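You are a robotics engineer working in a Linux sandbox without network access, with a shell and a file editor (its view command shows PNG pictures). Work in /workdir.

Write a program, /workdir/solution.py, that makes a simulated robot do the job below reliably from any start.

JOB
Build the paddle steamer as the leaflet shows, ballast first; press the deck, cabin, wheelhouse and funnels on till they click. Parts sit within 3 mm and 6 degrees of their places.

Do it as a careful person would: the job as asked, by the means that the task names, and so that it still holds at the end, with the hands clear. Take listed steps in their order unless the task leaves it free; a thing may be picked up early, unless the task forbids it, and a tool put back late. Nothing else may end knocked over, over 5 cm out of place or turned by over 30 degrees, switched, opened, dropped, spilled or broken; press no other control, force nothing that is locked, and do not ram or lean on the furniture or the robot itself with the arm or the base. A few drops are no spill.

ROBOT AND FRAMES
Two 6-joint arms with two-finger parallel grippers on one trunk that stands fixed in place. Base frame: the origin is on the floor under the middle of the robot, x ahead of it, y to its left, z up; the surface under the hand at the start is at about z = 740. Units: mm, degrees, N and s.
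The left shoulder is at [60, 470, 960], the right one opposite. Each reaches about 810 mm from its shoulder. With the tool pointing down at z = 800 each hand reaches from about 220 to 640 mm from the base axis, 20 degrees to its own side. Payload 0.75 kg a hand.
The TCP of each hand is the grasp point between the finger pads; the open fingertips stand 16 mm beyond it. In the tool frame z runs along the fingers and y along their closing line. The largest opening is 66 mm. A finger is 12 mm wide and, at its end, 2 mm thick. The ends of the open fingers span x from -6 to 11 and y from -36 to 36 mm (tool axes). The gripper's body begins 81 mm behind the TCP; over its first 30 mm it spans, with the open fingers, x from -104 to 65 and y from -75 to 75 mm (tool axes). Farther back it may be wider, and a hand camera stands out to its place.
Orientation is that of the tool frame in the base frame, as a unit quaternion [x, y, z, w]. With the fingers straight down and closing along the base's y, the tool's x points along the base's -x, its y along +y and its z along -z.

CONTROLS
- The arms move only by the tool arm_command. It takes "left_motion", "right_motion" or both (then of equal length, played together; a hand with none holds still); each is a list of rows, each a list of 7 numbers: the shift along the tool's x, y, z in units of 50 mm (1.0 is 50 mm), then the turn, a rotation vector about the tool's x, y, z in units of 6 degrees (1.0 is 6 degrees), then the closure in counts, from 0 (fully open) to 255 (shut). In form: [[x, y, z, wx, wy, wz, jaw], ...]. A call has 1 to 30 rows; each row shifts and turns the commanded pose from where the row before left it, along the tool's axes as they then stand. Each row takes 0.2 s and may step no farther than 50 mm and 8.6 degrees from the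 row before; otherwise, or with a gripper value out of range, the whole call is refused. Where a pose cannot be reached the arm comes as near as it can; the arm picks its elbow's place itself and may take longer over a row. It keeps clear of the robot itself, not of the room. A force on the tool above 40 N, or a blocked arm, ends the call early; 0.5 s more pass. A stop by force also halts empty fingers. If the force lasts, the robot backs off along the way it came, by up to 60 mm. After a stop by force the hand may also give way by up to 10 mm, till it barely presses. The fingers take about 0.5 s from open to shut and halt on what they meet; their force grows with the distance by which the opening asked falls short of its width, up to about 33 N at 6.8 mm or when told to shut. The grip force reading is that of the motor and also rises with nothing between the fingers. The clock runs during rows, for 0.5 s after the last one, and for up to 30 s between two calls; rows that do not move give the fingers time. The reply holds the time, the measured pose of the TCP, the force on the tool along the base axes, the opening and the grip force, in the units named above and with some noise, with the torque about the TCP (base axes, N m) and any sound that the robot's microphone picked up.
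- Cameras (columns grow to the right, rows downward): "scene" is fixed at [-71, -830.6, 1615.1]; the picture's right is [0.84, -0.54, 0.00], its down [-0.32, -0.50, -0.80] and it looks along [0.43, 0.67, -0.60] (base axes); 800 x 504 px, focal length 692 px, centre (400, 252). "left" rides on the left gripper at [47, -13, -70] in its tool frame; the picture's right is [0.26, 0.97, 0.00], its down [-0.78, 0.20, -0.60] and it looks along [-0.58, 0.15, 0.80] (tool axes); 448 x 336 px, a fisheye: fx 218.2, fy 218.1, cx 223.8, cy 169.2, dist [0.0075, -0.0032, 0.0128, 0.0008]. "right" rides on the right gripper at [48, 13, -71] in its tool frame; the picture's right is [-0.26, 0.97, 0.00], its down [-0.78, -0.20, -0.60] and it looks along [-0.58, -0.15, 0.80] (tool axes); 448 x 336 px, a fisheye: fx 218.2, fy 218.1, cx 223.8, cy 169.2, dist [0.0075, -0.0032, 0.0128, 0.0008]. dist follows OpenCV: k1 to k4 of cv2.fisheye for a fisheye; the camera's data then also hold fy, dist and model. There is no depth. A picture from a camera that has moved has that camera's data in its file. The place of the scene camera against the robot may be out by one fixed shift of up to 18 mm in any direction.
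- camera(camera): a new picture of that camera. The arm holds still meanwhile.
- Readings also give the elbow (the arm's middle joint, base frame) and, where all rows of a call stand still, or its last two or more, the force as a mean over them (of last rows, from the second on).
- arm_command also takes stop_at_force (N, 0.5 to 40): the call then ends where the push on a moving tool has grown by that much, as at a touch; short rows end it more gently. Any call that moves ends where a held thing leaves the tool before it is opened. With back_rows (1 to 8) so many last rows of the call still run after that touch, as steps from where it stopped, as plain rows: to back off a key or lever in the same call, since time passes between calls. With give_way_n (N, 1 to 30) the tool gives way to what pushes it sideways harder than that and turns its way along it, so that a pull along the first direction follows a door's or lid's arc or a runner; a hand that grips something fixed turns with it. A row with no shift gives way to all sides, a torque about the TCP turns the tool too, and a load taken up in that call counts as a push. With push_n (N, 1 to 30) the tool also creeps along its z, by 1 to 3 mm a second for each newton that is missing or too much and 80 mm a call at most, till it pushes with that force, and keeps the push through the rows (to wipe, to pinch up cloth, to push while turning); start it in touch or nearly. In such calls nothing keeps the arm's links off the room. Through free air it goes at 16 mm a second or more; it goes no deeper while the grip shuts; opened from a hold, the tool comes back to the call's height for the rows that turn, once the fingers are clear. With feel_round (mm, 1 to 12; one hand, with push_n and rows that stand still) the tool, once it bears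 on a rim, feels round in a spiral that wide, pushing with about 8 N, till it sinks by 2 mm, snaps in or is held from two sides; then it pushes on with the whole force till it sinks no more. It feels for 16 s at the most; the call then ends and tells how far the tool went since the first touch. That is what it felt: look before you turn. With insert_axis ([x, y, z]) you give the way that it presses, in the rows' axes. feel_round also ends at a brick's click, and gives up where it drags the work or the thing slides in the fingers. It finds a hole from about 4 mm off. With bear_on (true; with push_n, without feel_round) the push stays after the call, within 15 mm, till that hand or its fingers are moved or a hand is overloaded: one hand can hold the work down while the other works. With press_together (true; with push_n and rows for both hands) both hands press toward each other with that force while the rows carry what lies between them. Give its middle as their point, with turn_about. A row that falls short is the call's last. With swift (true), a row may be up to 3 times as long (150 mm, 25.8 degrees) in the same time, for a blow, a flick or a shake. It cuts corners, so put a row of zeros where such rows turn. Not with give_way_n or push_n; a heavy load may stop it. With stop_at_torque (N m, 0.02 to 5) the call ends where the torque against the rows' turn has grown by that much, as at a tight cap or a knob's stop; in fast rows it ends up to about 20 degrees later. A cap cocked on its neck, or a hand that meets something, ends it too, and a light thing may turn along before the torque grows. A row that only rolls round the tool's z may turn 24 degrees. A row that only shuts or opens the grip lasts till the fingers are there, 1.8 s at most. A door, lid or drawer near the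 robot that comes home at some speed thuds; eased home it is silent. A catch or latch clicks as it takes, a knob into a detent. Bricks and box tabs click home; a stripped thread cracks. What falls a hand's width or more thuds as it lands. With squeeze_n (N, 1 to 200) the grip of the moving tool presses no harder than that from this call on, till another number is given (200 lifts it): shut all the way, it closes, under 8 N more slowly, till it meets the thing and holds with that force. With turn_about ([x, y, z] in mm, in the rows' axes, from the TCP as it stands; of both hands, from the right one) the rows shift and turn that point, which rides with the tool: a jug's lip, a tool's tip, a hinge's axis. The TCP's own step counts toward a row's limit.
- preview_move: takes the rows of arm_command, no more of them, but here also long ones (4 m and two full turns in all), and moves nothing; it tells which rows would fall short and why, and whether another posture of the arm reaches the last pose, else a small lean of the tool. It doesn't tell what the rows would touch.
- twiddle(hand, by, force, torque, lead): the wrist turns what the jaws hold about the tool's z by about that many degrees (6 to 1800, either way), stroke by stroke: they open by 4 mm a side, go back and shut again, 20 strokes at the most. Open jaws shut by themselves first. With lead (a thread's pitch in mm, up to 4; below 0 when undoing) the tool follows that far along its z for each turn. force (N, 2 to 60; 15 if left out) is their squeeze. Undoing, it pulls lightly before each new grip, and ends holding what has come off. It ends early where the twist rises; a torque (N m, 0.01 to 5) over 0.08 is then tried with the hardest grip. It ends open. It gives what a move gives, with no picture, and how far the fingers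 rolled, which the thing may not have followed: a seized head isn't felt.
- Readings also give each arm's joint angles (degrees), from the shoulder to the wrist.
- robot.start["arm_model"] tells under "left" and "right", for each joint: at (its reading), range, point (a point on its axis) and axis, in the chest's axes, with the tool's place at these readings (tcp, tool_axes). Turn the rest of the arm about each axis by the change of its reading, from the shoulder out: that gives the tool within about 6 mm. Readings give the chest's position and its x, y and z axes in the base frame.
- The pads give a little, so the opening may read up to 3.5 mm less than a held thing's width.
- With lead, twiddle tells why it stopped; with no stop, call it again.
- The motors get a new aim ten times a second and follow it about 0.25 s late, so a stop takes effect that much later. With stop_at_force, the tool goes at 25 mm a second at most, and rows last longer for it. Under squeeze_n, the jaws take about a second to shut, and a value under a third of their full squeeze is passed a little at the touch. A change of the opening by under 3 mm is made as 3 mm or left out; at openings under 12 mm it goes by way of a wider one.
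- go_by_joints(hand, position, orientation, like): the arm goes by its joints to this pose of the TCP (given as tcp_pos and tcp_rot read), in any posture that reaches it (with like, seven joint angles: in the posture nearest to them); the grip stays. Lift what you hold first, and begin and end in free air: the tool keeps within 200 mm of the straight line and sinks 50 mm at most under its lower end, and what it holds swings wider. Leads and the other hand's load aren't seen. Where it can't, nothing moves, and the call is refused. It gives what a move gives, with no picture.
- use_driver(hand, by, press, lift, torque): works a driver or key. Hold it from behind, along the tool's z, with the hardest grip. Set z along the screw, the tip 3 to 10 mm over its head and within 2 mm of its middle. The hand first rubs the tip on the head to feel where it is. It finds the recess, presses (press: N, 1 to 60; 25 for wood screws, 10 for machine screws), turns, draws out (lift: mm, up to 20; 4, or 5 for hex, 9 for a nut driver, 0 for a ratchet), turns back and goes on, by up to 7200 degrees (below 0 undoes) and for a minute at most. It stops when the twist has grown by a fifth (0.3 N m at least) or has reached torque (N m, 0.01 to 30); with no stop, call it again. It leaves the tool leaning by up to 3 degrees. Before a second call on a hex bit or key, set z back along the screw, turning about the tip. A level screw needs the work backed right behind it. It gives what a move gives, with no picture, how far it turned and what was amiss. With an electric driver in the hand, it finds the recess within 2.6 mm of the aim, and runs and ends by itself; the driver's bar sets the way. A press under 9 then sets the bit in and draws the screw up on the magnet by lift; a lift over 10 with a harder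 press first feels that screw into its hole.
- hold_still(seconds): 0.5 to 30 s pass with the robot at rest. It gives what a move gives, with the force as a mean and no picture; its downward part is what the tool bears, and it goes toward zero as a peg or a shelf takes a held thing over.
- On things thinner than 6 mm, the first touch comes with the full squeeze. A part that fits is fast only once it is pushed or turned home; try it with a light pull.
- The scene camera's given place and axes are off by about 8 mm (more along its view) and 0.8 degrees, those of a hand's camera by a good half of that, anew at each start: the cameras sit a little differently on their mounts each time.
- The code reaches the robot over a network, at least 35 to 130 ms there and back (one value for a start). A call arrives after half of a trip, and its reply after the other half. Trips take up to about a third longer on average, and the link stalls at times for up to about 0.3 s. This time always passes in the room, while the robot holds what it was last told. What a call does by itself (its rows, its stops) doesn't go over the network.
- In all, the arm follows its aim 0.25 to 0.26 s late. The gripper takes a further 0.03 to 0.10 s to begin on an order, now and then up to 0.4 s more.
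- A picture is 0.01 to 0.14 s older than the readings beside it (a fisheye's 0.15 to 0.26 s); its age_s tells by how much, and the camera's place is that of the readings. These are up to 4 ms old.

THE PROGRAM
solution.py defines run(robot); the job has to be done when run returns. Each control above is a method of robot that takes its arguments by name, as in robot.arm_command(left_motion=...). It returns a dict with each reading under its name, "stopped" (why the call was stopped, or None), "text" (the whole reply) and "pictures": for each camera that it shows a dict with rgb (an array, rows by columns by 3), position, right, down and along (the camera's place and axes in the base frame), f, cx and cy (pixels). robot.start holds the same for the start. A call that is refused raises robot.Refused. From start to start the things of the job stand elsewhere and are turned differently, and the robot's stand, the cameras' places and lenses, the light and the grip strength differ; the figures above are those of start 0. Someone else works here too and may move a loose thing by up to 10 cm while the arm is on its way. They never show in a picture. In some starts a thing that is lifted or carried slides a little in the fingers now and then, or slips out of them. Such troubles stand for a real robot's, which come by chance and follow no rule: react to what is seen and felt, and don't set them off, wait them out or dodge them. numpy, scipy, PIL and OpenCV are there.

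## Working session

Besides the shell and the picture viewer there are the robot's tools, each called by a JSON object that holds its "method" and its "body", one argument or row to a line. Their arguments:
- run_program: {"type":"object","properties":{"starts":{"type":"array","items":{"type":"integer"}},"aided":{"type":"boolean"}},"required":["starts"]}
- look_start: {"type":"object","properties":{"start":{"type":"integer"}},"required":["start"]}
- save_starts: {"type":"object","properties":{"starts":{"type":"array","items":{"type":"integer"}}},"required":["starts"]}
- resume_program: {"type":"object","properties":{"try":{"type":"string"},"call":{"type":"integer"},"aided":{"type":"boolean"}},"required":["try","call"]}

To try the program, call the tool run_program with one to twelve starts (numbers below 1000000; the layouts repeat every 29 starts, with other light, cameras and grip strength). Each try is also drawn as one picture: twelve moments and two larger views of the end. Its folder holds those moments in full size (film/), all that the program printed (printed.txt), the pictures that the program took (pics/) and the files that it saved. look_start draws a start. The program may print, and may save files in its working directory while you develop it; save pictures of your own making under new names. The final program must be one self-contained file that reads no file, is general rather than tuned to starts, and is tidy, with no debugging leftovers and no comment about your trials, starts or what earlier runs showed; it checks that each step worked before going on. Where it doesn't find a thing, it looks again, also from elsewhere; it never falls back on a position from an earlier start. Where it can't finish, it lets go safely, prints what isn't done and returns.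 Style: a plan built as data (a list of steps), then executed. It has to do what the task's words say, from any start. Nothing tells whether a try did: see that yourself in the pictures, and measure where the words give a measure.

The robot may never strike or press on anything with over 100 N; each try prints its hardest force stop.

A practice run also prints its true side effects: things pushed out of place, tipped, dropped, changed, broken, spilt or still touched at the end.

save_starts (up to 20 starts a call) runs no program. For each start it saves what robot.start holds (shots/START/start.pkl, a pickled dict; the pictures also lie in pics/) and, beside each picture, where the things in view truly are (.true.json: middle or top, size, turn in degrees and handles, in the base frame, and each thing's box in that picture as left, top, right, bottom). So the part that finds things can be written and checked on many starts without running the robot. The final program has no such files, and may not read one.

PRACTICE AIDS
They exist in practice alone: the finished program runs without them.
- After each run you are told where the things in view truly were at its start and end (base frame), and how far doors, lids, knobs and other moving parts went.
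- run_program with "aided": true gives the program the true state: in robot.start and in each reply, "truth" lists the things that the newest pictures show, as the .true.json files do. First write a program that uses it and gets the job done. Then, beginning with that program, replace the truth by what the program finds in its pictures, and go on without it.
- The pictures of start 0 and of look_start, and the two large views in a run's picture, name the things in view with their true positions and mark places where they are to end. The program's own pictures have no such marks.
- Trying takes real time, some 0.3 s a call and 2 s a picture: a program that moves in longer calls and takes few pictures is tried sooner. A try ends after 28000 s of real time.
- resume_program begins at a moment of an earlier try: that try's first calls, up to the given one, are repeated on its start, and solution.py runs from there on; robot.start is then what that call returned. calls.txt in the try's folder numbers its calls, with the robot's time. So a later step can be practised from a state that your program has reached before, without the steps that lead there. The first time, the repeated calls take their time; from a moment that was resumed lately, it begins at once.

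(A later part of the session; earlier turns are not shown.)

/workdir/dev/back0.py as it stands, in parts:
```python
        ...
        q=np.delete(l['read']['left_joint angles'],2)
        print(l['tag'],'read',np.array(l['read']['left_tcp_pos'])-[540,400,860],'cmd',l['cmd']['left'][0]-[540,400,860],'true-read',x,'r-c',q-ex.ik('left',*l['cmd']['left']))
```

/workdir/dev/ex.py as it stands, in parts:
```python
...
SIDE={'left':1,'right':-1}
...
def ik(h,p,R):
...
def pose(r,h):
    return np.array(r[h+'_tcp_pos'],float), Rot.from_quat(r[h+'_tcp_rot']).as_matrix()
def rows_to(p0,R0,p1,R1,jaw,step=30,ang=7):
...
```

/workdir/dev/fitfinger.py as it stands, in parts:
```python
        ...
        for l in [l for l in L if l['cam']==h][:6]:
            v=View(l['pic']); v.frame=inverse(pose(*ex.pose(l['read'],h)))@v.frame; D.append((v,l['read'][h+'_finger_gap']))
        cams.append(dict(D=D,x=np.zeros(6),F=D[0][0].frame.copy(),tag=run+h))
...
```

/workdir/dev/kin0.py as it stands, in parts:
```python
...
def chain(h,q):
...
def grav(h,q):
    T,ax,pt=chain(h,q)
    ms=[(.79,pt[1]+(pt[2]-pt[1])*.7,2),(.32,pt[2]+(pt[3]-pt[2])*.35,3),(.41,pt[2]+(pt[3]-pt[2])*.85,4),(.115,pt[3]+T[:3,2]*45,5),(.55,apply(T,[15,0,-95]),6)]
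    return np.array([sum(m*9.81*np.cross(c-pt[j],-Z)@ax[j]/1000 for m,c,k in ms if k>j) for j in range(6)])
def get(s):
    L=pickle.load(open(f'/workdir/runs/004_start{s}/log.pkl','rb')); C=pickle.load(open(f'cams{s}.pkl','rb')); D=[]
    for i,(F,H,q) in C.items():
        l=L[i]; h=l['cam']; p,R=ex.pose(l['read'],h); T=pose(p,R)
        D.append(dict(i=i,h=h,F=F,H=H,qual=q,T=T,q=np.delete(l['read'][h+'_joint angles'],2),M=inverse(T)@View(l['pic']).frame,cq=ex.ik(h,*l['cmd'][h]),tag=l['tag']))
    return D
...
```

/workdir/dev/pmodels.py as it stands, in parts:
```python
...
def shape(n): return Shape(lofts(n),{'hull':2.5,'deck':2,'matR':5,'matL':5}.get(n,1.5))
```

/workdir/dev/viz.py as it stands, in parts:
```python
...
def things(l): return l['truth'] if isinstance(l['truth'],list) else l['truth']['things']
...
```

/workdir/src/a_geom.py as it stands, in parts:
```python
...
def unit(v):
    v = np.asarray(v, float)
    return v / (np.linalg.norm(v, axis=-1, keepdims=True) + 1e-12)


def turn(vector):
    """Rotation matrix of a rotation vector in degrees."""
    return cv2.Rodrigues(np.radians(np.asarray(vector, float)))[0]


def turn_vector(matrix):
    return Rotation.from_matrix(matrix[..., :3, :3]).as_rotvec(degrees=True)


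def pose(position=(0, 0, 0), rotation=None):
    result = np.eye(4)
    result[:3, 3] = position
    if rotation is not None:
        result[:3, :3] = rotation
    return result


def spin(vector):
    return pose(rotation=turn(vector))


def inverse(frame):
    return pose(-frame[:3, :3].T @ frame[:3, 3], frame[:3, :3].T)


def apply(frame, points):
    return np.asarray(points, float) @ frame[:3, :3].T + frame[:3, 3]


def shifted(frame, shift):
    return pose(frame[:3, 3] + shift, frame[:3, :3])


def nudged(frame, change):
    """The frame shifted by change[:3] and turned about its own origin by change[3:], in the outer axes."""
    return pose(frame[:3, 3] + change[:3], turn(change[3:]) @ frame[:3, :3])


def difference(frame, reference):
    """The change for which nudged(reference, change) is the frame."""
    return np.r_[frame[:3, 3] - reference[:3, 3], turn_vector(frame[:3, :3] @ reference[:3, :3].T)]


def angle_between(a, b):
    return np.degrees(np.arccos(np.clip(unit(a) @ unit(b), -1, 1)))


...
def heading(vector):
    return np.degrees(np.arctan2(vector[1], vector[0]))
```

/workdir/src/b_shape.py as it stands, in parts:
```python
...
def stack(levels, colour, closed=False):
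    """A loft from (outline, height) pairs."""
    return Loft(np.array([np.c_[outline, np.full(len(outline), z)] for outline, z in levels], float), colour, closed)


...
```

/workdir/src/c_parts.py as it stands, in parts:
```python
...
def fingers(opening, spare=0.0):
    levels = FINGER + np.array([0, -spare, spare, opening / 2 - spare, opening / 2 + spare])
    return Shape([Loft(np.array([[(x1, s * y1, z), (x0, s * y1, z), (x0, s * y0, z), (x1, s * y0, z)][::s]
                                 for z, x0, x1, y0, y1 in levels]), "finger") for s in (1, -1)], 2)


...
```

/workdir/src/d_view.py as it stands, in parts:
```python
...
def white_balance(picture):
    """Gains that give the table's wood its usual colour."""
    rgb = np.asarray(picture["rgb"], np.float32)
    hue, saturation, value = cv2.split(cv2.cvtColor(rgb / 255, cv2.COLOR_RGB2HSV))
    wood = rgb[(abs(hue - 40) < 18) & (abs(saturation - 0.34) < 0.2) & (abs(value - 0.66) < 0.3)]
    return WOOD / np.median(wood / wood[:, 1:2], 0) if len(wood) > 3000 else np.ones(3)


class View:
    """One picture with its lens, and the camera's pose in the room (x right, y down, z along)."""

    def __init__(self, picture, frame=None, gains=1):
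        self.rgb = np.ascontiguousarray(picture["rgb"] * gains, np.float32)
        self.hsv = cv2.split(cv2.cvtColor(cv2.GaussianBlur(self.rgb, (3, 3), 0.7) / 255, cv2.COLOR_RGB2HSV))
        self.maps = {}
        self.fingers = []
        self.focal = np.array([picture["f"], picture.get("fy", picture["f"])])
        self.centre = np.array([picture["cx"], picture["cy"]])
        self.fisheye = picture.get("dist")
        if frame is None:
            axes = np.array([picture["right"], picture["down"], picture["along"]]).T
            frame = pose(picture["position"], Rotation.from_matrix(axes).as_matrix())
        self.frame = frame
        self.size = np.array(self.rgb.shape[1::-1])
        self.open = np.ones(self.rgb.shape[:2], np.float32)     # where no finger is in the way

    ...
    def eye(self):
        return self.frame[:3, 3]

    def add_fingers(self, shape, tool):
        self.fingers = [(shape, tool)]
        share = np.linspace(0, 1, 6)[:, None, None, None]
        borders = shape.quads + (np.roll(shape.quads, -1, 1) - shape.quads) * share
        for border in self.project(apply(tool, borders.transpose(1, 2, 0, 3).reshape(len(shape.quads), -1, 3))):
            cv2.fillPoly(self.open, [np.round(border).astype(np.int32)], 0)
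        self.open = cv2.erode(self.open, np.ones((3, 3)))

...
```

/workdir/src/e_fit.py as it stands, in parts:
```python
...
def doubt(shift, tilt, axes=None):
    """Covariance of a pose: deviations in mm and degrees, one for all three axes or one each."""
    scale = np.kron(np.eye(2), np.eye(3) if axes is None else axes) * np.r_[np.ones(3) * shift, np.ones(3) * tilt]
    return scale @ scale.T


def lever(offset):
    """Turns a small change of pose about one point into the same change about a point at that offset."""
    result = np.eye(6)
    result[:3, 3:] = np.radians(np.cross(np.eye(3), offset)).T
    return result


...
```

```bash
cd /workdir/dev; export OMP_NUM_THREADS=1 OPENBLAS_NUM_THREADS=1; cat > pg0.py <<'E'
from kin0 import *
from viz import things
def load(s):
    D=pickle.load(open(f'sight{s}.pkl','rb')); L=pickle.load(open(f'/workdir/runs/006_start{s}/log.pkl','rb'))
    T=[t for l in L if l.get('truth') for t in things(l) if 'hull' in t['name']][0]
    a=np.radians(T['yaw']); true=np.r_[T['centre'][0]+24*np.cos(a),T['centre'][1]+24*np.sin(a),T['yaw']]
    out=[]
    for d in D:
        F=d['f']['frame']; 
        if d['f']['quality']<.38: continue
        if d['name']=='hull':
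            if np.linalg.norm(F[:2,3]-true[:2])>40 or abs((heading(F[:3,0])-true[2]+180)%360-180)>15: continue
            d['o']=0
        else:
            if d['f']['length']<500 or abs(F[1,0])<.9 or d['f']['quality']<.5: continue
            if F[1,0]<0: F=F@spin(Z*180)
            d['o']=1 if F[1,3]>0 else 2
        d['F']=F; d['rel']=inverse(d['cam'])@F; d['g']=grav(d['h'],d['q'])
        d['q']=ex.ik(d['h'],d['tool'][:3,3],d['tool'][:3,:3]) if d['q'][2]>45 and 0 else d['q']
        d['fix']=inverse(chain(d['h'],d['q'])[0])@d['tool']
        S=np.linalg.inv(d['f']['evidence']+np.eye(6)*1e-4)+np.diag([.3,.3,.3,.15,.15,.1])**2
        A=lever(F[:3,3]-d['cam'][:3,3]); S+=A@doubt(.4,.1)@A.T
        d['W']=np.linalg.cholesky(np.linalg.inv(S)).T; out.append(d)
    return out,true
def solve(D,true,pri,fixhull=False):
    n=len(pri)
    def pred(x,d):
        y=x[9:].reshape(2,n)[int(d['h']=='right')]*pri
        T=chain(d['h'],d['q']+y[:6]+y[12:18]*d['g']+y[18:24]*np.sign(d['dir']))[0]@d['fix']
        p=np.array([60,470*ex.SIDE[d['h']],960.]); B=pose(p)@pose(y[24:27],turn(y[27:30]))@pose(-p)
        rel=d['rel'].copy(); rel[:3,3]*=1+y[30]
        return B@T@d['M']@pose(y[6:9],turn(y[9:12]))@rel
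    def obj(x,d): v=x[3*d['o']:3*d['o']+3]; return pose([v[0],v[1],740],turn(Z*v[2]))
    x0=np.zeros(9+2*n)
    for o in range(3):
        F=[d['F'] for d in D if d['o']==o]
        if F: x0[3*o:3*o+3]=[*np.median([f[:2,3] for f in F],0),np.median([heading(f[:3,0]) for f in F])]
    def res(x): return np.concatenate([d['W']@difference(obj(x,d),pred(x,d)) for d in D]+[x[9:],(x[:9]-x0[:9])/100]+([(x[:3]-true)/[.4,.4,.3]] if fixhull else []))
    o=least_squares(res,x0,loss='soft_l1',max_nfev=25); x=o.x
    E=np.array([difference(obj(x,d),pred(x,d)) for d in D])
    return x,E,o.cost
if __name__=='__main__':
  off=[2]*6; mo=[1]*3+[.3]*3; z6=[1e-6]*6
  V={'off':off+mo+z6+z6+z6+[1e-6],'comp':off+mo+[1e-6,.3,.5,2,2,1e-6]+z6+z6+[1e-6],'comp+back':off+mo+[1e-6,.3,.5,2,2,1e-6]+[.2]*6+z6+[1e-6],
   'all':off+mo+[1e-6,.3,.5,2,2,1e-6]+[.2]*6+[3]*3+[.5]*3+[.01]}
  for s in map(int,sys.argv[1:]):
    D,true=load(s)
    for k,pri in V.items():
        pri=np.array(pri); x,E,c=solve(D,true,pri); H=np.array([d['o']==0 for d in D])
        print(s,k,len(D),'cost %.0f'%c,'hull err',x[:3]-true,'res',np.sqrt((E[H]**2).mean(0)),np.sqrt((E[~H]**2).mean(0)))
        for y in x[9:].reshape(2,-1)*pri: print('    ',y[:6],y[6:12],*([y[12:18]] if k!='off' else []),*([y[18:24]] if k in('comp+back','all') else []),*([y[24:30],'%.4f'%y[30]] if k=='all' else []))
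E
(python pg0.py 3 12 > a.txt &  python pg0.py 18 7 > b.txt; wait); cat a.txt b.txt
```

```text
3 off 58 cost 191 hull err [4.74 4.01 0.87] res [0.65 0.84 1.08 1.21 0.85 0.32] [0.73 0.93 1.06 0.57 0.27 0.17]
     [-0.29 -0.03 -0.12 -0.55  0.4  -4.02] [ 0.16  1.13 -0.98  0.04 -0.14 -0.06]
     [-1.21  0.03 -0.57  4.29 -0.6  -0.63] [-0.08  1.4  -1.81  0.2   0.22  0.14]
3 comp 58 cost 183 hull err [5.34 4.04 0.86] res [0.65 0.8  0.97 1.2  0.83 0.33] [0.66 1.06 1.05 0.55 0.33 0.17]
     [-0.32  0.13 -0.28 -0.59  0.34 -4.07] [ 0.23  0.58 -0.02  0.15 -0.13 -0.06] [ 0.   -0.04  0.07  0.65  0.49 -0.  ]
     [-1.26  0.55 -0.66  4.33 -0.48 -0.66] [-0.06  1.88 -2.49  0.08  0.24  0.15] [-0.   -0.03 -0.07 -0.52 -0.77  0.  ]
3 comp+back 58 cost 181 hull err [5.2  4.26 0.9 ] res [0.66 0.8  0.95 1.2  0.83 0.33] [0.64 1.07 1.09 0.55 0.32 0.16]
     [-0.33  0.12 -0.35 -0.59  0.33 -4.04] [ 0.22  0.52 -0.01  0.16 -0.14 -0.06] [ 0.   -0.04  0.12  0.7   0.49 -0.  ] [ 0.01 -0.01 -0.02 -0.02 -0.01 -0.02]
     [-1.23  0.53 -0.58  4.32 -0.47 -0.67] [-0.02  1.92 -2.47  0.08  0.23  0.14] [ 0.   -0.03 -0.1  -0.53 -0.79  0.  ] [ 0.    0.01 -0.01  0.01 -0.02 -0.03]
3 all 58 cost 167 hull err [3.67 4.38 1.  ] res [0.65 0.82 0.89 1.17 0.79 0.31] [0.63 0.86 0.81 0.51 0.39 0.15]
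     [-0.15 -0.82 -0.09 -0.54  0.58 -3.79] [ 0.12  1.34 -0.09  0.11 -0.19 -0.09] [ 0.   -0.02  0.   -0.07  0.09 -0.  ] [ 0.01 -0.01 -0.01 -0.02 -0.   -0.03] [-0.18  1.55 -3.78  0.35  0.43  0.01] -0.0037
     [-0.94  1.8  -1.44  4.23 -0.57 -0.49] [ 0.27  1.94 -1.17  0.21  0.23  0.11] [ 0.   -0.05  0.11 -0.06 -0.31 -0.  ] [-0.    0.01 -0.01  0.01 -0.02 -0.02] [ 0.17 -1.58  0.54  0.67 -0.59 -0.05] -0.0098
12 off 57 cost 210 hull err [3.39 4.34 1.27] res [0.61 0.67 0.84 1.39 0.91 0.41] [0.5  0.37 2.55 0.27 0.25 0.07]
     [-1.75  0.07 -0.16  2.72  2.26  1.08] [ 0.17  2.24 -1.19  0.47  0.17  0.07]
     [ 0.6   0.19  0.02 -0.6  -2.29 -2.31] [ 0.15  0.39 -2.05 -0.04  0.01 -0.06]
12 comp 57 cost 196 hull err [3.25 3.94 1.22] res [0.55 0.66 0.94 1.36 0.92 0.41] [0.54 0.47 1.94 0.23 0.28 0.09]
     [-1.72 -0.92  0.84  2.68  2.31  1.07] [ 0.16  2.51 -1.36  0.45  0.17  0.07] [ 0.    0.13 -0.34 -0.3  -0.1  -0.  ]
     [ 0.61 -0.48  0.55 -0.66 -2.25 -2.26] [ 0.11  1.01 -3.08 -0.15  0.04 -0.04] [-0.    0.11 -0.19 -0.75 -0.06 -0.  ]
12 comp+back 57 cost 194 hull err [3.28 3.92 1.23] res [0.54 0.66 0.94 1.35 0.91 0.41] [0.56 0.5  1.93 0.22 0.28 0.09]
     [-1.72 -0.89  0.81  2.69  2.3   1.06] [ 0.2   2.54 -1.45  0.45  0.17  0.07] [-0.    0.13 -0.34 -0.31 -0.05 -0.  ] [-0.01 -0.   -0.02  0.04  0.01 -0.02]
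     [ 0.61 -0.5   0.54 -0.68 -2.24 -2.25] [ 0.12  0.98 -3.05 -0.15  0.04 -0.03] [ 0.    0.12 -0.19 -0.72 -0.04 -0.  ] [-0.    0.01 -0.01 -0.03  0.01 -0.02]
12 all 57 cost 138 hull err [0.86 3.22 1.25] res [0.46 0.53 0.64 1.3  0.9  0.41] [0.18 0.4  0.33 0.25 0.18 0.05]
     [-1.39 -1.18  0.6   2.71  2.37  1.35] [ 0.16  2.37 -1.    0.41  0.08  0.01] [-0.    0.11 -0.27 -0.45 -0.25 -0.  ] [-0.01 -0.   -0.02  0.04  0.01 -0.03] [ 0.24  1.19 -1.72  0.24  0.21  0.07] -0.0030
     [ 0.91  0.28 -0.28 -0.46 -2.41 -1.98] [ 0.25  0.69 -0.62 -0.07  0.11  0.02] [-0.    0.03  0.21 -0.03 -0.42  0.  ] [-0.01  0.    0.   -0.01  0.01 -0.01] [-0.25 -1.21 -0.55 -0.21 -0.78  0.05] -0.0101
18 off 54 cost 106 hull err [ 2.11  3.63 -0.4 ] res [0.32 0.62 0.73 1.06 0.32 0.12] [0.48 0.45 1.38 0.16 0.27 0.08]
     [ 0.92  0.01  0.2  -3.28 -0.67  2.17] [ 1.03  1.18 -1.86 -0.03 -0.   -0.12]
     [-0.34  0.42 -0.79  1.51 -0.27 -1.2 ] [ 0.53  1.09 -3.14  0.08 -0.05 -0.11]
18 comp 54 cost 101 hull err [ 1.99  3.32 -0.41] res [0.29 0.56 0.68 1.07 0.31 0.12] [0.49 0.47 1.25 0.19 0.29 0.08]
     [ 0.94 -0.3   0.85 -3.27 -0.64  2.19] [ 0.95  1.14 -1.81 -0.04 -0.   -0.11] [-0.    0.04 -0.23  0.07  0.23 -0.  ]
     [-0.32 -0.32  0.27  1.46 -0.34 -1.17] [ 0.53  0.89 -2.38  0.12 -0.03 -0.09] [-0.    0.06 -0.25  0.02  0.22 -0.  ]
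18 comp+back 54 cost 100 hull err [ 2.    3.29 -0.4 ] res [0.29 0.57 0.66 1.07 0.31 0.12] [0.48 0.43 1.27 0.18 0.29 0.08]
     [ 0.94 -0.3   0.84 -3.27 -0.64  2.19] [ 0.96  1.13 -1.8  -0.04 -0.   -0.11] [ 0.    0.04 -0.23  0.06  0.24 -0.  ] [ 0.    0.   -0.01 -0.01 -0.    0.  ]
     [-0.33 -0.28  0.09  1.47 -0.34 -1.19] [ 0.53  0.87 -2.38  0.12 -0.04 -0.1 ] [ 0.    0.06 -0.19  0.04  0.18  0.  ] [ 0.01 -0.01 -0.01 -0.01  0.   -0.01]
18 all 54 cost 86 hull err [ 0.71  3.66 -0.32] res [0.33 0.57 0.54 1.08 0.31 0.12] [0.41 0.38 0.54 0.18 0.25 0.08]
     [ 0.95 -0.41  0.6  -3.1  -0.54  2.27] [ 0.73  1.26 -0.49 -0.05 -0.03 -0.13] [ 0.    0.03 -0.12 -0.08  0.01  0.  ] [ 0.   -0.01 -0.01  0.   -0.01  0.  ] [-0.26 -0.14 -1.44  0.28 -0.1  -0.05] -0.0097
     [-0.2  -0.03  0.06  1.41 -0.39 -1.1 ] [ 0.83  0.69 -0.65  0.18 -0.05 -0.13] [-0.    0.06 -0.12  0.33  0.47 -0.  ] [ 0.01 -0.   -0.01 -0.   -0.   -0.01] [ 0.25  0.12 -0.79  0.28 -0.26 -0.01] -0.0103
7 off 60 cost 84 hull err [ 3.81 -6.32 -0.55] res [0.55 0.51 0.86 0.55 0.49 0.24] [0.66 0.38 0.93 0.2  0.15 0.07]
     [-0.7   0.12 -0.44  3.3  -1.42 -2.23] [-0.18  1.03 -1.89 -0.12 -0.12 -0.01]
     [ 0.01  0.48 -0.42 -1.85  0.12  0.52] [ 0.46  1.06 -3.44 -0.28 -0.19 -0.18]
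7 comp 60 cost 75 hull err [ 3.02 -7.04 -0.64] res [0.59 0.47 0.82 0.55 0.5  0.23] [0.65 0.4  0.64 0.23 0.16 0.07]
     [-0.63 -0.46  0.14  3.31 -1.44 -2.25] [-0.24  0.89 -1.43 -0.14 -0.11 -0.  ] [ 0.    0.06 -0.14 -0.08  0.04 -0.  ]
     [-0.01 -0.23 -0.33 -1.81 -0.06  0.57] [ 0.45  0.97 -2.97 -0.2  -0.16 -0.15] [-0.    0.04  0.14 -0.05 -0.27 -0.  ]
7 comp+back 60 cost 73 hull err [ 2.92 -7.16 -0.65] res [0.59 0.43 0.78 0.55 0.51 0.23] [0.67 0.39 0.63 0.23 0.16 0.08]
     [-0.61 -0.44  0.21  3.31 -1.44 -2.25] [-0.24  0.92 -1.49 -0.14 -0.11 -0.  ] [ 0.    0.06 -0.17 -0.1   0.04  0.  ] [ 0.    0.   -0.01  0.   -0.   -0.02]
     [-0.02 -0.22 -0.43 -1.8  -0.08  0.59] [ 0.47  0.96 -3.02 -0.2  -0.17 -0.16] [-0.    0.04  0.19 -0.02 -0.28  0.  ] [ 0.01 -0.01 -0.02 -0.   -0.02 -0.01]
7 all 60 cost 60 hull err [ 2.31 -7.2  -0.64] res [0.56 0.4  0.68 0.56 0.47 0.23] [0.45 0.31 0.38 0.23 0.17 0.06]
     [-0.48  0.15 -0.04  3.28 -1.49 -2.12] [-0.33  0.92 -0.34 -0.11 -0.14 -0.01] [-0.    0.03 -0.12 -0.02  0.07  0.  ] [ 0.01  0.01 -0.01 -0.   -0.   -0.02] [ 0.12  0.47  0.33 -0.13 -0.23  0.03] -0.0069
     [ 0.03 -0.1  -0.61 -1.68 -0.03  0.58] [ 0.48  0.97 -0.41 -0.2  -0.1  -0.11] [-0.    0.01  0.26 -0.05 -0.38  0.  ] [ 0.01 -0.   -0.02 -0.   -0.02 -0.02] [-0.14 -0.44 -2.42 -0.1  -0.19  0.  ] -0.0141
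```

```bash
cd /workdir
python - <<'E'
import pickle,numpy as np,cv2
A=pickle.load(open('allt.pkl','rb'))
print(type(A), list(A)[:3] if isinstance(A,dict) else A[0])
ims=[]
for s in (0,8,20):
    S=pickle.load(open(f'shots/{s}/start.pkl','rb'))
    ims.append(np.hstack([cv2.resize(S['pictures']['scene']['rgb'],(533,336)),S['pictures']['left']['rgb'],S['pictures']['right']['rgb']]))
cv2.imwrite('v/m.png',np.vstack(ims)[...,::-1])
E
```

```text
<class 'dict'> [0, 1, 2]
```

View /workdir/v/m.png

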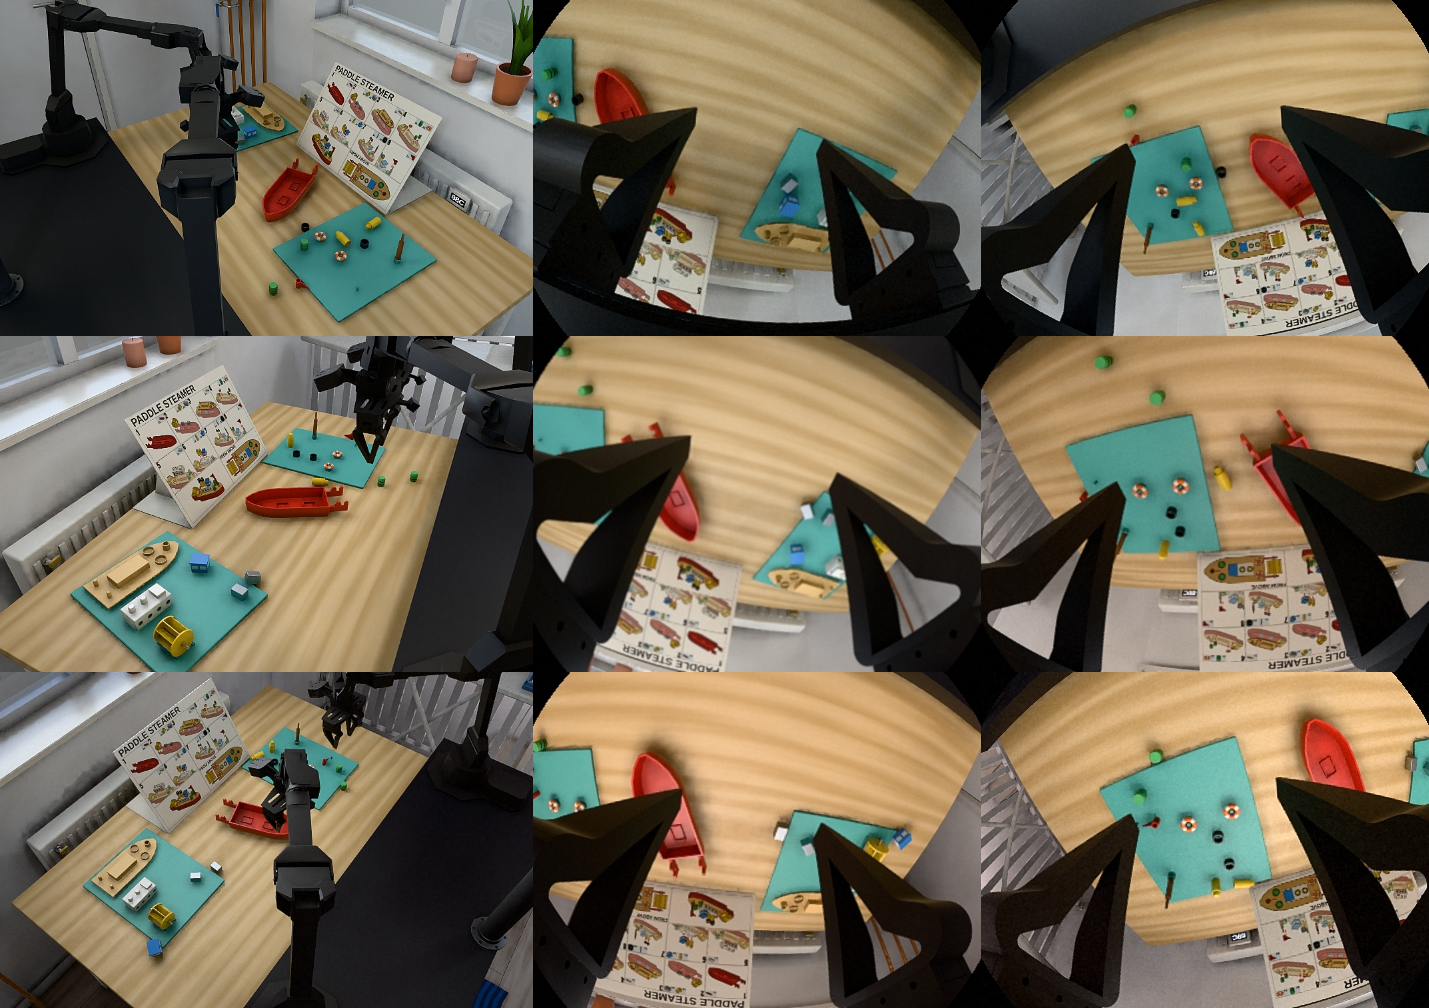

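```bash
cd /workdir; python - <<'E'
import pickle,numpy as np
A=pickle.load(open('allt.pkl','rb'))
print(A[0] if not isinstance(A[0],dict) else list(A[0].items())[:3])
import collections
R=collections.defaultdict(list)
for s,T in A.items():
    for t in (T.values() if isinstance(T,dict) else T):
        c=t['centre']; d=min(np.hypot(c[0]-60,c[1]-470*k) for k in (1,-1))
        R[t['name']].append((int(d),s,int(c[0]),int(c[1]),int(c[2]),int(t.get('yaw',0)),t.get('tilt'),t['size']))
for n,v in R.items():
    v.sort(reverse=True); print(n,len(v),v[0][-1],[x[:7] for x in v[:4]],'min',v[-1][:7])
print([(n,x[1:4]) for n,v in R.items() for x in v if x[2]<400 and -260<x[3]<300])
E
```

```text
[{'name': 'toy steamer hull', 'centre': [540.0, 2.0, 760.0], 'size': [262.0, 92.0, 41.0], 'yaw': -152.0, 'tilt': 0, 'foot_top_z': [740.0, 781.0]}, {'name': 'ballast block', 'centre': [508.0, 385.0, 758.0], 'size': [30.0, 20.0, 21.0], 'yaw': -94.0, 'tilt': 0, 'foot_top_z': [748.0, 769.0]}, {'name': 'ballast block', 'centre': [558.0, 307.0, 758.0], 'size': [30.0, 20.0, 21.0], 'yaw': -20.0, 'tilt': 0, 'foot_top_z': [748.0, 769.0]}, {'name': 'paddle wheel', 'centre': [519.0, 481.0, 774.0], 'size': [52.0, 78.0, 52.0], 'yaw': -94.0, 'tilt': 3, 'foot_top_z': [747.0, 801.0]}, {'name': 'funnel top', 'centre': [496.0, -137.0, 747.0], 'size': [22.0, 22.0, 15.0], 'yaw': -128.0, 'tilt': 0, 'foot_top_z': [740.0, 755.0]}, {'name': 'toy lifebuoy', 'centre': [500.0, -195.0, 760.0], 'size': [30.0, 30.0, 10.0], 'yaw': -90.0, 'tilt': 0, 'foot_top_z': [755.0, 765.0]}, {'name': 'toy barrel', 'centre': [308.0, -262.0, 754.0], 'size': [20.0, 20.0, 28.0], 'yaw': 124.0, 'tilt': 0, 'foot_top_z': [740.0, 768.0]}, {'name': 'funnel top', 'centre': [580.0, -275.0, 755.0], 'size': [22.0, 22.0, 15.0], 'yaw': -90.0, 'tilt':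 0, 'foot_top_z': [748.0, 763.0]}, {'name': 'toy lifebuoy', 'centre': [500.0, -275.0, 760.0], 'size': [30.0, 30.0, 10.0], 'yaw': -90.0, 'tilt': 0, 'foot_top_z': [755.0, 765.0]}, {'name': 'toy barrel', 'centre': [446.0, -198.0, 762.0], 'size': [20.0, 20.0, 28.0], 'yaw': -27.0, 'tilt': 0, 'foot_top_z': [748.0, 776.0]}, {'name': 'toy mast', 'centre': [610.0, -360.0, 796.0], 'size': [12.0, 12.0, 96.0], 'yaw': -90.0, 'tilt': 0, 'foot_top_z': [748.0, 844.0]}, {'name': 'toy pennant', 'centre': [372.0, -291.0, 751.0], 'size': [36.0, 12.0, 22.0], 'yaw': 117.0, 'tilt': 0, 'foot_top_z': [740.0, 762.0]}, {'name': 'steamer deck', 'centre': [719.0, 394.0, 761.0], 'size': [214.0, 92.0, 26.0], 'yaw': -94.0, 'tilt': 0, 'foot_top_z': [748.0, 774.0]}, {'name': 'steamer cabin', 'centre': [618.0, 458.0, 770.0], 'size': [88.0, 46.0, 44.0], 'yaw': -94.0, 'tilt': 0, 'foot_top_z': [748.0, 792.0]}, {'name': 'wheelhouse', 'centre': [609.0, 328.0, 763.0], 'size': [31.0, 39.0, 30.0], 'yaw': -94.0, 'tilt': 0, 'foot_top_z': [748.0, 778.0]}, {'name': 'steamer funnel', 'centre': [646.0, -236.0, 758.0], 'size': [20.0, 20.0, 46.0], 'yaw': -175.0, 'tilt': 90, 'foot_top_z': [748.0, 768.0]}]
toy steamer hull 29 [262.0, 92.0, 41.0] [(670, 0, 540, 2, 760, -152, 0), (669, 7, 548, -12, 760, -69, 0), (666, 14, 534, 1, 760, 2, 0), (649, 15, 520, -12, 760, -19, 0)] min (531, 12, 456, -116, 760, -28, 0)
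ballast block 58 [30.0, 20.0, 21.0] [(602, 15, 598, 198, 758, -157, 0), (602, 14, 634, 287, 758, -18, 0), (583, 16, 521, 113, 750, -151, 90), (577, 16, 555, 172, 758, -2, 0)] min (396, 17, 456, 497, 750, 50, 0)
paddle wheel 29 [52.0, 78.0, 52.0] [(503, 22, 563, 498, 774, -105, 3), (496, 26, 556, 468, 774, -99, 3), (495, 2, 548, 387, 774, -102, 3), (492, 25, 552, 440, 774, -86, 3)] min (390, 23, 447, 521, 765, -46, 34)
funnel top 58 [22.0, 22.0, 15.0] [(652, 7, 678, -260, 755, 60, 0), (638, 18, 655, -238, 755, -172, 0), (626, 21, 665, -307, 755, 1, 0), (625, 11, 669, -329, 755, 91, 0)] min (496, 1, 500, -241, 752, -159, 29)
toy lifebuoy 58 [30.0, 30.0, 10.0] [(518, 26, 500, -195, 760, -90, 0), (518, 25, 500, -195, 760, -90, 0), (518, 23, 500, -195, 760, -90, 0), (518, 22, 500, -195, 760, -90, 0)] min (444, 2, 496, -383, 760, -91, 0)
toy barrel 57 [20.0, 20.0, 28.0] [(478, 19, 447, -188, 762, 111, 0), (472, 0, 446, -198, 762, -27, 0), (471, 10, 457, -215, 762, 55, 0), (451, 14, 442, -229, 762, -54, 0)] min (181, 27, 228, -401, 754, -13, 0)
toy mast 29 [12.0, 12.0, 96.0] [(560, 26, 610, -360, 796, -90, 0), (560, 25, 610, -360, 796, -90, 0), (560, 23, 610, -360, 796, -90, 0), (560, 22, 610, -360, 796, -90, 0)] min (545, 2, 605, -469, 796, -91, 0)
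toy pennant 29 [36.0, 12.0, 22.0] [(474, 26, 446, -194, 759, 144, 0), (456, 9, 459, -249, 759, 89, 0), (453, 8, 511, -423, 751, 176, 0), (434, 20, 475, -342, 759, 86, 0)] min (232, 16, 206, -289, 751, 13, 0)
steamer deck 29 [214.0, 92.0, 26.0] [(707, 25, 762, 379, 761, -86, 0), (704, 11, 748, 317, 761, -78, 0), (702, 13, 758, 390, 761, -84, 0), (701, 16, 730, 262, 761, -91, 0)] min (655, 18, 712, 406, 761, -86, 0)
steamer cabin 29 [88.0, 46.0, 44.0] [(596, 22, 656, 457, 770, -105, 0), (594, 25, 653, 430, 770, -86, 0), (594, 2, 642, 351, 770, -102, 0), (592, 26, 652, 437, 770, -99, 0)] min (414, 10, 473, 508, 766, -169, 11)
wheelhouse 29 [31.0, 39.0, 30.0] [(656, 16, 638, 159, 763, 103, 0), (649, 11, 661, 223, 763, -78, 0), (644, 1, 645, 200, 763, -42, 0), (629, 25, 657, 269, 763, -4, 0)] min (388, 19, 447, 509, 755, -152, 0)
steamer funnel 30 [20.0, 20.0, 46.0] [(672, 10, 679, -208, 758, 72, 90), (671, 20, 681, -215, 758, 72, 90), (667, 19, 680, -224, 758, -171, 90), (660, 23, 660, -195, 771, -90, 0)] min (505, 21, 544, -325, 758, 63, 90)
[('toy barrel', (23, 365, -190)), ('toy barrel', (8, 341, -193)), ('toy barrel', (26, 280, -205)), ('toy barrel', (17, 266, -204)), ('toy barrel', (26, 244, -255)), ('toy pennant', (22, 381, -237)), ('toy pennant', (5, 309, -225)), ('toy pennant', (6, 219, -200))]
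```

```bash
cd /workdir; python - <<'E'
import re
p='src/a_geom.py'; s=open(p).read()
s=s.replace('''def turn_vector(matrix):''','''def turns(axis, angles):
    """Rotation matrices about one unit axis, for an array of angles."""
    cross, angles = np.cross(np.eye(3), axis), np.radians(angles)[..., None, None]
    return np.eye(3) + np.sin(angles) * cross + (1 - np.cos(angles)) * (cross @ cross)


def turn_vector(matrix):''')
s=s.replace('''    result = np.eye(4)
    result[:3, 3] = position
    if rotation is not None:
        result[:3, :3] = rotation
    return result
''','''    result = np.zeros(np.broadcast_shapes(np.shape(position)[:-1], np.shape(rotation)[:-2]) + (4, 4))
    result[..., :3, :3], result[..., :3, 3], result[..., 3, 3] = rotation, position, 1
    return result
''').replace("def pose(position=(0, 0, 0), rotation=None):","def pose(position=(0, 0, 0), rotation=np.eye(3)):")
s=s.replace('''    return np.asarray(points, float) @ frame[:3, :3].T + frame[:3, 3]
''','''    """The points as the frame places them; for a stack of frames, one set of points each."""
    origin = frame[:3, 3] if frame.ndim == 2 else frame[..., None, :3, 3]
    return np.asarray(points, float) @ frame[..., :3, :3].swapaxes(-1, -2) + origin
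''')
s=s.replace("return pose(frame[:3, 3] + shift, frame[:3, :3])","return pose(frame[..., :3, 3] + shift, frame[..., :3, :3])")
s=s.replace("    return np.degrees(np.arccos(np.clip(unit(a) @ unit(b), -1, 1)))","    return np.degrees(np.arccos(np.clip((unit(a) * unit(b)).sum(-1), -1, 1)))")
open(p,'w').write(s)
p='src/d_view.py'; s=open(p).read()
s=s.replace("def __init__(self, picture, frame=None, gains=1):","def __init__(self, picture, frame, gains=1):")
s=s.replace('''        if frame is None:
            axes = np.array([picture["right"], picture["down"], picture["along"]]).T
            frame = pose(picture["position"], Rotation.from_matrix(axes).as_matrix())
''','')
s=s.replace('''class View:''','''def camera_pose(picture):
    axes = np.array([picture["right"], picture["down"], picture["along"]]).T
    return pose(picture["position"], Rotation.from_matrix(axes).as_matrix())


class View:''')
open(p,'w').write(s)
E
cat > src/g_arm.py <<'E'
# ---------------------------------------------------------------- the arms

UPPER_ARM, FOREARM, HAND = np.array([60.0, 0, 300]), 300.0, 199.7
JOINT_AXES = (Z, Y, Y, X, Y, X)
JOINT_RANGES = np.array([[-168, 168], [-95, 64], [27, 168], [-120, 120], [13, 119], [-169, 169]])
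LINK_WEIGHTS = np.array([0, 7.75, 3.14, 4.02, 1.13, 5.4])      # N
SAG = np.array([0, 0.175, 0.16, 0.55, 0.25, 0])                # degrees that each joint gives per N m
FRICTION = np.array([0.28, 0.69, 0.43, 0.11, 0.07, 0.27])      # degrees by which each joint trails its command
WIDEST = 66.0
DOWN = np.diag([-1.0, 1, -1])


class Mishap(Exception):
    """Something did not go as planned; the step is tried afresh."""


class Arm:
    """One arm with its gripper and camera. Its poses and joint angles are the true ones, as far as they are known."""

    def __init__(self, robot, name):
        self.robot, self.name = robot, name
        self.side = 1 if name == "left" else -1
        self.shoulder = np.array([60.0, 470 * self.side, 960])
        self.offsets = np.zeros(6)          # true joint angles less the ones read
        self.direction = np.ones(6)         # the way each joint last turned
        self.trims = np.zeros((2, 6))       # what the friction model misses, for each direction
        self.jaw, self.sounds = 0, ""
        self.note(robot.start)
        picture = robot.start["pictures"][name]
        self.stated_mount = inverse(self.read) @ camera_pose(picture)
        self.mount, self.gains = self.stated_mount, white_balance(picture)
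        self.command = None                 # unknown until the arm is given an absolute pose

    # Kinematics; these take one posture or a stack of them.

    def chain(self, joints):
        """The tool's pose, and the axis and place of each joint."""
        angles = np.asarray(joints, float) - [0, 0, 90, 0, 0, 0]
        rotation, place, axes, places = np.eye(3), self.shoulder, [], []
        for number, (axis, link) in enumerate(zip(JOINT_AXES, (0 * X, UPPER_ARM, FOREARM * X, 0 * X, 0 * X, HAND * X))):
            rotation = rotation @ turns(axis, angles[..., number])
            axes.append(rotation @ axis)
            places.append(place + 0 * axes[-1])
            place = place + rotation @ link
        return pose(place, rotation @ turn(Y * 90)), np.stack(axes, -2), np.stack(places, -2)

    def pose_at(self, joints):
        return self.chain(joints)[0]

    def joints_for(self, tool):
        """The joint angles for a tool pose; NaN where it is too far."""
        wrist = tool[..., :3, 3] - HAND * tool[..., :3, 2] - self.shoulder
        span, upper = np.linalg.norm(wrist, axis=-1), np.linalg.norm(UPPER_ARM)
        with np.errstate(invalid="ignore"):
            rise = np.arccos((upper ** 2 + span ** 2 - FOREARM ** 2) / (2 * upper * span))
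            bend = np.arccos((span ** 2 - upper ** 2 - FOREARM ** 2) / (2 * upper * FOREARM))
        crank = np.arctan2(UPPER_ARM[0], UPPER_ARM[2])
        waist = np.degrees(np.arctan2(wrist[..., 1], wrist[..., 0]))
        shoulder, elbow = np.degrees(np.arccos(wrist[..., 2] / span) - rise - crank), np.degrees(bend + crank)
        rest = (turns(Z, waist) @ turns(Y, shoulder + elbow - 90)).swapaxes(-1, -2) @ tool[..., :3, :3] @ turn(Y * -90)
        hand = np.degrees([np.arctan2(rest[..., 1, 0], -rest[..., 2, 0]), np.arccos(rest[..., 0, 0].clip(-1, 1)),
                           np.arctan2(rest[..., 0, 1], rest[..., 0, 2])])
        return np.stack([waist, shoulder, elbow, *hand], -1)

    def strain(self, tool):
        """How awkward a pose is: 0 for an easy one, infinite for one out of reach."""
        joints = self.joints_for(tool)
        room = np.minimum(joints - JOINT_RANGES[:, 0], JOINT_RANGES[:, 1] - joints)
        return np.where((room > 0).all(-1), (np.clip(1 - room / [10, 10, 22, 50, 20, 10], 0, 1) ** 2).sum(-1), np.inf)

    def lead(self, joints, push=0):
        """How far the command has to run ahead of these angles, against gravity, friction and a downward push."""
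        tool, axes, places = self.chain(joints)
        centres = np.array([places[0], places[1] + 0.7 * (places[2] - places[1]), places[2] + 0.35 * (places[3] - places[2]),
                            places[2] + 0.85 * (places[3] - places[2]), apply(tool, [0, 0, -155]), apply(tool, [15, 0, -95])])
        levers = np.einsum("ja,jla->jl", axes, np.cross(np.vstack([centres, tool[:3, 3]]) - places[:, None], -Z)) / 1000
        load = np.triu(levers[:, :6]) @ LINK_WEIGHTS - push * levers[:, 6]
        friction = FRICTION * [1, abs(load[1]) / 7, 1, 1, 1, 1]
        return self.direction * friction - SAG * load + np.where(self.direction > 0, *self.trims)

    # Readings

    def note(self, reply):
        rotation = Rotation.from_quat(reply[self.name + "_tcp_rot"]).as_matrix()
        self.read = pose(reply[self.name + "_tcp_pos"], rotation)
        self.angles = list(reply[self.name + "_joint angles"])
        self.gap = reply[self.name + "_finger_gap"]
        self.sounds += reply["text"]

    @property
    def joints(self):
        return self.joints_for(self.read) + self.offsets

    @property
    def tool(self):
        return self.pose_at(self.joints)

    def snap(self):
        picture = self.robot.camera(camera=self.name)["pictures"][self.name]
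        self.read = camera_pose(picture) @ inverse(self.stated_mount)
        return self.view_of(picture, self.read, self.gap)

    def view_of(self, picture, read, gap):
        tool = self.pose_at(self.joints_for(read) + self.offsets)
        view = View(picture, tool @ self.mount, self.gains)
        view.add_fingers(fingers(gap, 0.4), tool)
        return view

    # Motion

    def send(self, rows):
        for first in range(0, len(rows), 30):
            motion = [[float(value) for value in row] for row in rows[first:first + 30]]
            reply = self.robot.arm_command(**{self.name + "_motion": motion})
            self.note(reply)
            if reply["stopped"]:
                self.command = None
                raise Mishap(f"the {self.name} arm was stopped: {reply['stopped']}")

    def anchor(self):
        """Rows are steps from the last command, so that has to be known: sets it to where the arm is."""
        self.direction = np.zeros(6)
        self.trims[:] = 0
        command = self.pose_at(self.joints - self.offsets + self.lead(self.joints))
        self.note(self.robot.go_by_joints(hand=self.name, position=command[:3, 3].tolist(), like=self.angles,
                                          orientation=Rotation.from_matrix(command[:3, :3]).as_quat().tolist()))
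        self.command = command

    def follow(self, path, push=0, rest=1):
        """Goes through a list of postures, one row or more for each."""
        if self.command is None:
            self.anchor()
        rows, turning = [], self.joints
        for joints in path:
            moved = abs(joints - turning) > 0.03
            self.direction = np.where(moved, np.sign(joints - turning), self.direction)
            turning = np.where(moved, joints, turning)
            command = self.pose_at(joints - self.offsets + self.lead(joints, push))
            step = inverse(self.command) @ command
            rotation = turn_vector(step)
            count = int(max(np.linalg.norm(step[:3, 3]) / 49, np.linalg.norm(rotation) / 8.5)) + 1
            rows += [[*step[:3, 3] @ turn(rotation * k / count) / (50 * count), *rotation / (6 * count), self.jaw]
                     for k in range(count)]
            self.command = command
        self.send(rows + [[0] * 6 + [self.jaw]] * rest)

    def line(self, start, end, pace):
        """The postures along a straight way between two poses, slowing down at its end."""
        change = difference(end, start)
        count = int(max(np.linalg.norm(change[:3]) / pace, np.linalg.norm(change[3:]) / 6)) + 1
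        shares = [*np.arange(1, count) / count, 1 - 0.3 / count, 1]
        path = self.joints_for(np.array([nudged(start, change * share) for share in shares]))
        if np.isnan(path).any() or abs(np.diff(path, axis=0)).max() > 90:
            raise Mishap(f"the {self.name} arm cannot go straight there")
        return list(path)

    def slide(self, tool, pace=12, push=0):
        self.follow(self.line(self.tool, tool, pace), push)

    def settle(self, tool, tolerance=0.35):
        """Takes out what is left of the error after a move to this pose through free air."""
        for _ in range(4):
            error = difference(tool, self.tool)
            if np.linalg.norm(error[:3]) < tolerance and np.linalg.norm(error[3:]) < 0.4 + tolerance / 2:
                break
            goal = self.joints_for(tool)
            self.trims[(self.direction < 0).astype(int), np.arange(6)] += np.clip(goal - self.joints, -0.6, 0.6)
            self.follow([goal])

    def set_opening(self, opening):
        self.jaw = int(round(255 * np.clip(1 - opening / WIDEST, 0, 1)))
        self.send([[0] * 6 + [self.jaw]] * 3)
E
cat > dev/t_servo.py <<'E'
def run(robot):
    rng=np.random.default_rng(0); out=[]
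    for name in ('left','right'):
        a=Arm(robot,name); s=a.side
        goj=lambda T:a.follow(list(np.linspace(a.joints,a.joints_for(T),int(abs(a.joints-a.joints_for(T)).max()/5)+3)[1:]))
        for k in range(8):
            while 1:
                T=pose([rng.uniform(250,330),-s*rng.uniform(-80,50) if k<6 else s*300,rng.uniform(800,860)],turn(Z*rng.choice([90,-90]))@DOWN)
                if np.isfinite(a.strain(T)): break
            goj(shifted(T,Z*25)); 
            for j in range(5):
                a.slide(T); e0=difference(a.tool,T); n=robot_calls[0]; a.settle(T); e1=difference(a.tool,T)
                out.append(np.r_[s,j,e0,e1,robot_calls[0]-n])
                if j==0 and k==0:
                    p=a.tool; time.sleep(10); a.snap(); print('creep',difference(a.tool,p))
                T=shifted(T,np.r_[rng.normal(size=2)*[2,1,.5,0,0][j],-[6,3,2,12,0][j]])
        goj(pose([300,440*s,950],DOWN))
    out=np.array(out); pickle.dump(out,open('out.pkl','wb'))
    for j in range(5): print(j,np.sqrt((out[out[:,1]==j][:,2:]**2).mean(0)))
E
cat > build.py <<'E'
import glob,sys
src='\n\n'.join(open(f).read().strip('\n')+'\n' for f in sorted(glob.glob('/workdir/src/[a-z]_*.py')))
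for extra in sys.argv[1:]: src+='\n\n'+open(f'/workdir/dev/{extra}.py').read()
open('/workdir/solution.py','w').write(src)
E
cat > dev/count.py <<'E'
import time,pickle
np.set_printoptions(suppress=True,precision=2,linewidth=200)
robot_calls=[0]
_send=Arm.send
def _s(self,rows): robot_calls[0]+=1; return _send(self,rows)
Arm.send=_s
E
python build.py count t_servo; cd dev; python - <<'E'
from kin0 import *
S=pickle.load(open('../shots/0/start.pkl','rb'))
class R: start=S
a=Arm(R,'left'); print(a.joints,a.angles,difference(a.tool,a.read)); a.direction[:]=0
print(a.lead(a.joints), -SAG*grav('left',np.delete(a.angles,2)), a.strain(np.array([a.tool,pose([900,0,800],DOWN)])))
E
```

```text
[-42.31  14.52  82.89  -0.1   83.89 -42.07] [42.3, 14.6, 0.0, 82.8, 0.1, 83.9, 42.1] [ 0. -0. -0. -0. -0.  0.]
[ 0.   -1.01 -0.51 -0.03  0.02  0.  ] [-0.   -1.01 -0.51  0.03  0.02 -0.  ] [ 0. inf]
```

{"method": "run_program", "body": {
  "starts": [3,12],
  "aided": true
}}

```text
start 3: the program ran to its end; ended at 532 s after 421 calls; force stops 0; side effects: none; picture: runs/007_start3/film.png
truly, at the start (base frame, mm): toy steamer hull middle [490.0, 67.0, 760.0], turned -148.0 degrees; ballast block middle [460.0, 494.0, 750.0], turned -99.0 degrees; ballast block middle [521.0, 324.0, 758.0], turned 86.0 degrees; paddle wheel middle [543.0, 446.0, 774.0], turned -90.0 degrees; funnel top middle [561.0, -211.0, 755.0], turned 116.0 degrees; toy lifebuoy middle [500.0, -195.0, 760.0], turned -90.0 degrees; toy barrel middle [427.0, -366.0, 762.0], turned 57.0 degrees; funnel top middle [624.0, -203.0, 755.0], turned 151.0 degrees; toy lifebuoy middle [500.0, -275.0, 760.0], turned -90.0 degrees; toy barrel middle [355.0, -392.0, 750.0], turned -83.0 degrees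; toy mast middle [610.0, -360.0, 796.0], turned -90.0 degrees; toy pennant middle [363.0, -273.0, 744.0], turned 82.0 degrees; steamer deck middle [749.0, 373.0, 761.0], turned -90.0 degrees; steamer cabin middle [643.0, 430.0, 770.0], turned -90.0 degrees; wheelhouse middle [612.0, 288.0, 763.0], turned 25.0 degrees; steamer funnel middle [663.0, -234.0, 758.0], turned -112.0 degrees
truly, at the end (base frame, mm): toy steamer hull middle [490.0, 67.0, 760.0], turned -148.0 degrees; ballast block middle [460.0, 494.0, 750.0], turned -99.0 degrees; ballast block middle [521.0, 324.0, 758.0], turned 86.0 degrees; paddle wheel middle [543.0, 446.0, 774.0], turned -90.0 degrees; toy barrel middle [427.0, -366.0, 762.0], turned 57.0 degrees; funnel top middle [624.0, -203.0, 755.0], turned 151.0 degrees; toy lifebuoy middle [500.0, -275.0, 760.0], turned -90.0 degrees; toy barrel middle [355.0, -392.0, 750.0], turned -83.0 degrees; toy mast middle [610.0, -360.0, 796.0], turned -90.0 degrees; toy pennant middle [363.0, -273.0, 744.0], turned 82.0 degrees; steamer deck middle [749.0, 373.0, 761.0], turned -90.0 degrees; steamer cabin middle [643.0, 430.0, 770.0], turned -90.0 degrees; wheelhouse middle [612.0, 288.0, 763.0], turned 25.0 degrees; steamer funnel middle [663.0, -234.0, 758.0], turned -112.0 degrees; steamer funnel middle [660.0, -275.0, 771.0], turned -90.0 degrees; small toy parts board middle [540.0, -280.0, 751.0], turned -90.0 degrees
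creep [ 1.33 -0.28  0.91  0.16  0.18 -0.04]
creep [0.5  0.08 1.24 0.07 0.09 0.01]
0 [4.37 2.61 2.42 0.34 0.25 0.55 0.91 0.88 1.28 0.21 0.15 0.22 3.91]
1 [0.87 1.53 1.8  0.31 0.17 0.21 0.77 0.92 1.33 0.2  0.2  0.23 3.85]
2 [1.19 1.21 1.39 0.3  0.27 0.26 0.8  1.11 1.24 0.26 0.2  0.2  4.  ]
3 [0.74 1.09 1.79 0.24 0.15 0.16 0.92 0.89 1.12 0.24 0.17 0.21 3.94]
4 [1.1  1.58 1.83 0.31 0.23 0.14 0.8  1.77 1.92 0.37 0.28 0.2  3.87]

start 12: the program ran to its end; ended at 554 s after 424 calls; force stops 0; side effects: none; picture: runs/007_start12/film.png
truly, at the start (base frame, mm): toy steamer hull middle [456.0, -116.0, 760.0], turned -28.0 degrees; ballast block middle [494.0, 423.0, 750.0], turned 156.0 degrees; ballast block middle [510.0, 170.0, 758.0], turned -90.0 degrees; paddle wheel middle [515.0, 336.0, 774.0], turned -90.0 degrees; funnel top middle [635.0, -341.0, 755.0], turned 97.0 degrees; toy lifebuoy middle [500.0, -295.0, 760.0], turned -90.0 degrees; toy barrel middle [455.0, -318.0, 762.0], turned 24.0 degrees; funnel top middle [617.0, -297.0, 755.0], turned -108.0 degrees; toy lifebuoy middle [500.0, -375.0, 760.0], turned -90.0 degrees; toy barrel middle [392.0, -401.0, 762.0], turned -38.0 degrees; toy mast middle [610.0, -460.0, 796.0], turned -90.0 degrees; toy pennant middle [366.0, -481.0, 744.0], turned -104.0 degrees; steamer deck middle [720.0, 263.0, 761.0], turned -90.0 degrees; steamer cabin middle [615.0, 320.0, 770.0], turned -90.0 degrees; wheelhouse middle [615.0, 190.0, 763.0], turned -90.0 degrees; steamer funnel middle [660.0, -295.0, 771.0], turned -90.0 degrees
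truly, at the end (base frame, mm): toy steamer hull middle [456.0, -116.0, 760.0], turned -28.0 degrees; ballast block middle [494.0, 423.0, 750.0], turned 156.0 degrees; ballast block middle [510.0, 170.0, 758.0], turned -90.0 degrees; paddle wheel middle [515.0, 336.0, 774.0], turned -90.0 degrees; funnel top middle [635.0, -341.0, 755.0], turned 97.0 degrees; toy lifebuoy middle [500.0, -295.0, 760.0], turned -90.0 degrees; funnel top middle [617.0, -297.0, 755.0], turned -108.0 degrees; toy lifebuoy middle [500.0, -375.0, 760.0], turned -90.0 degrees; toy barrel middle [392.0, -401.0, 762.0], turned -38.0 degrees; toy mast middle [610.0, -460.0, 796.0], turned -90.0 degrees; toy pennant middle [366.0, -481.0, 744.0], turned -104.0 degrees; steamer deck middle [720.0, 263.0, 761.0], turned -90.0 degrees; steamer cabin middle [615.0, 320.0, 770.0], turned -90.0 degrees; wheelhouse middle [615.0, 190.0, 763.0], turned -90.0 degrees; steamer funnel middle [660.0, -295.0, 771.0], turned -90.0 degrees; steamer funnel middle [589.0, -337.0, 758.0], turned 121.0 degrees
creep [ 1.    1.05 -1.31  0.26  0.11  0.13]
creep [0.53 0.86 0.01 0.08 0.01 0.12]
0 [1.41 1.42 1.69 0.31 0.31 0.31 0.7  0.76 1.18 0.23 0.19 0.19 3.94]
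1 [0.85 0.87 1.07 0.19 0.18 0.19 0.65 1.22 0.84 0.38 0.22 0.2  3.91]
2 [0.63 1.4  1.52 0.35 0.2  0.13 0.84 0.88 1.26 0.25 0.13 0.13 4.  ]
3 [0.85 1.07 1.22 0.3  0.25 0.13 0.7  0.92 1.24 0.25 0.15 0.21 4.  ]
4 [0.72 0.87 1.13 0.26 0.16 0.15 0.63 0.82 0.82 0.22 0.26 0.2  3.79]
```

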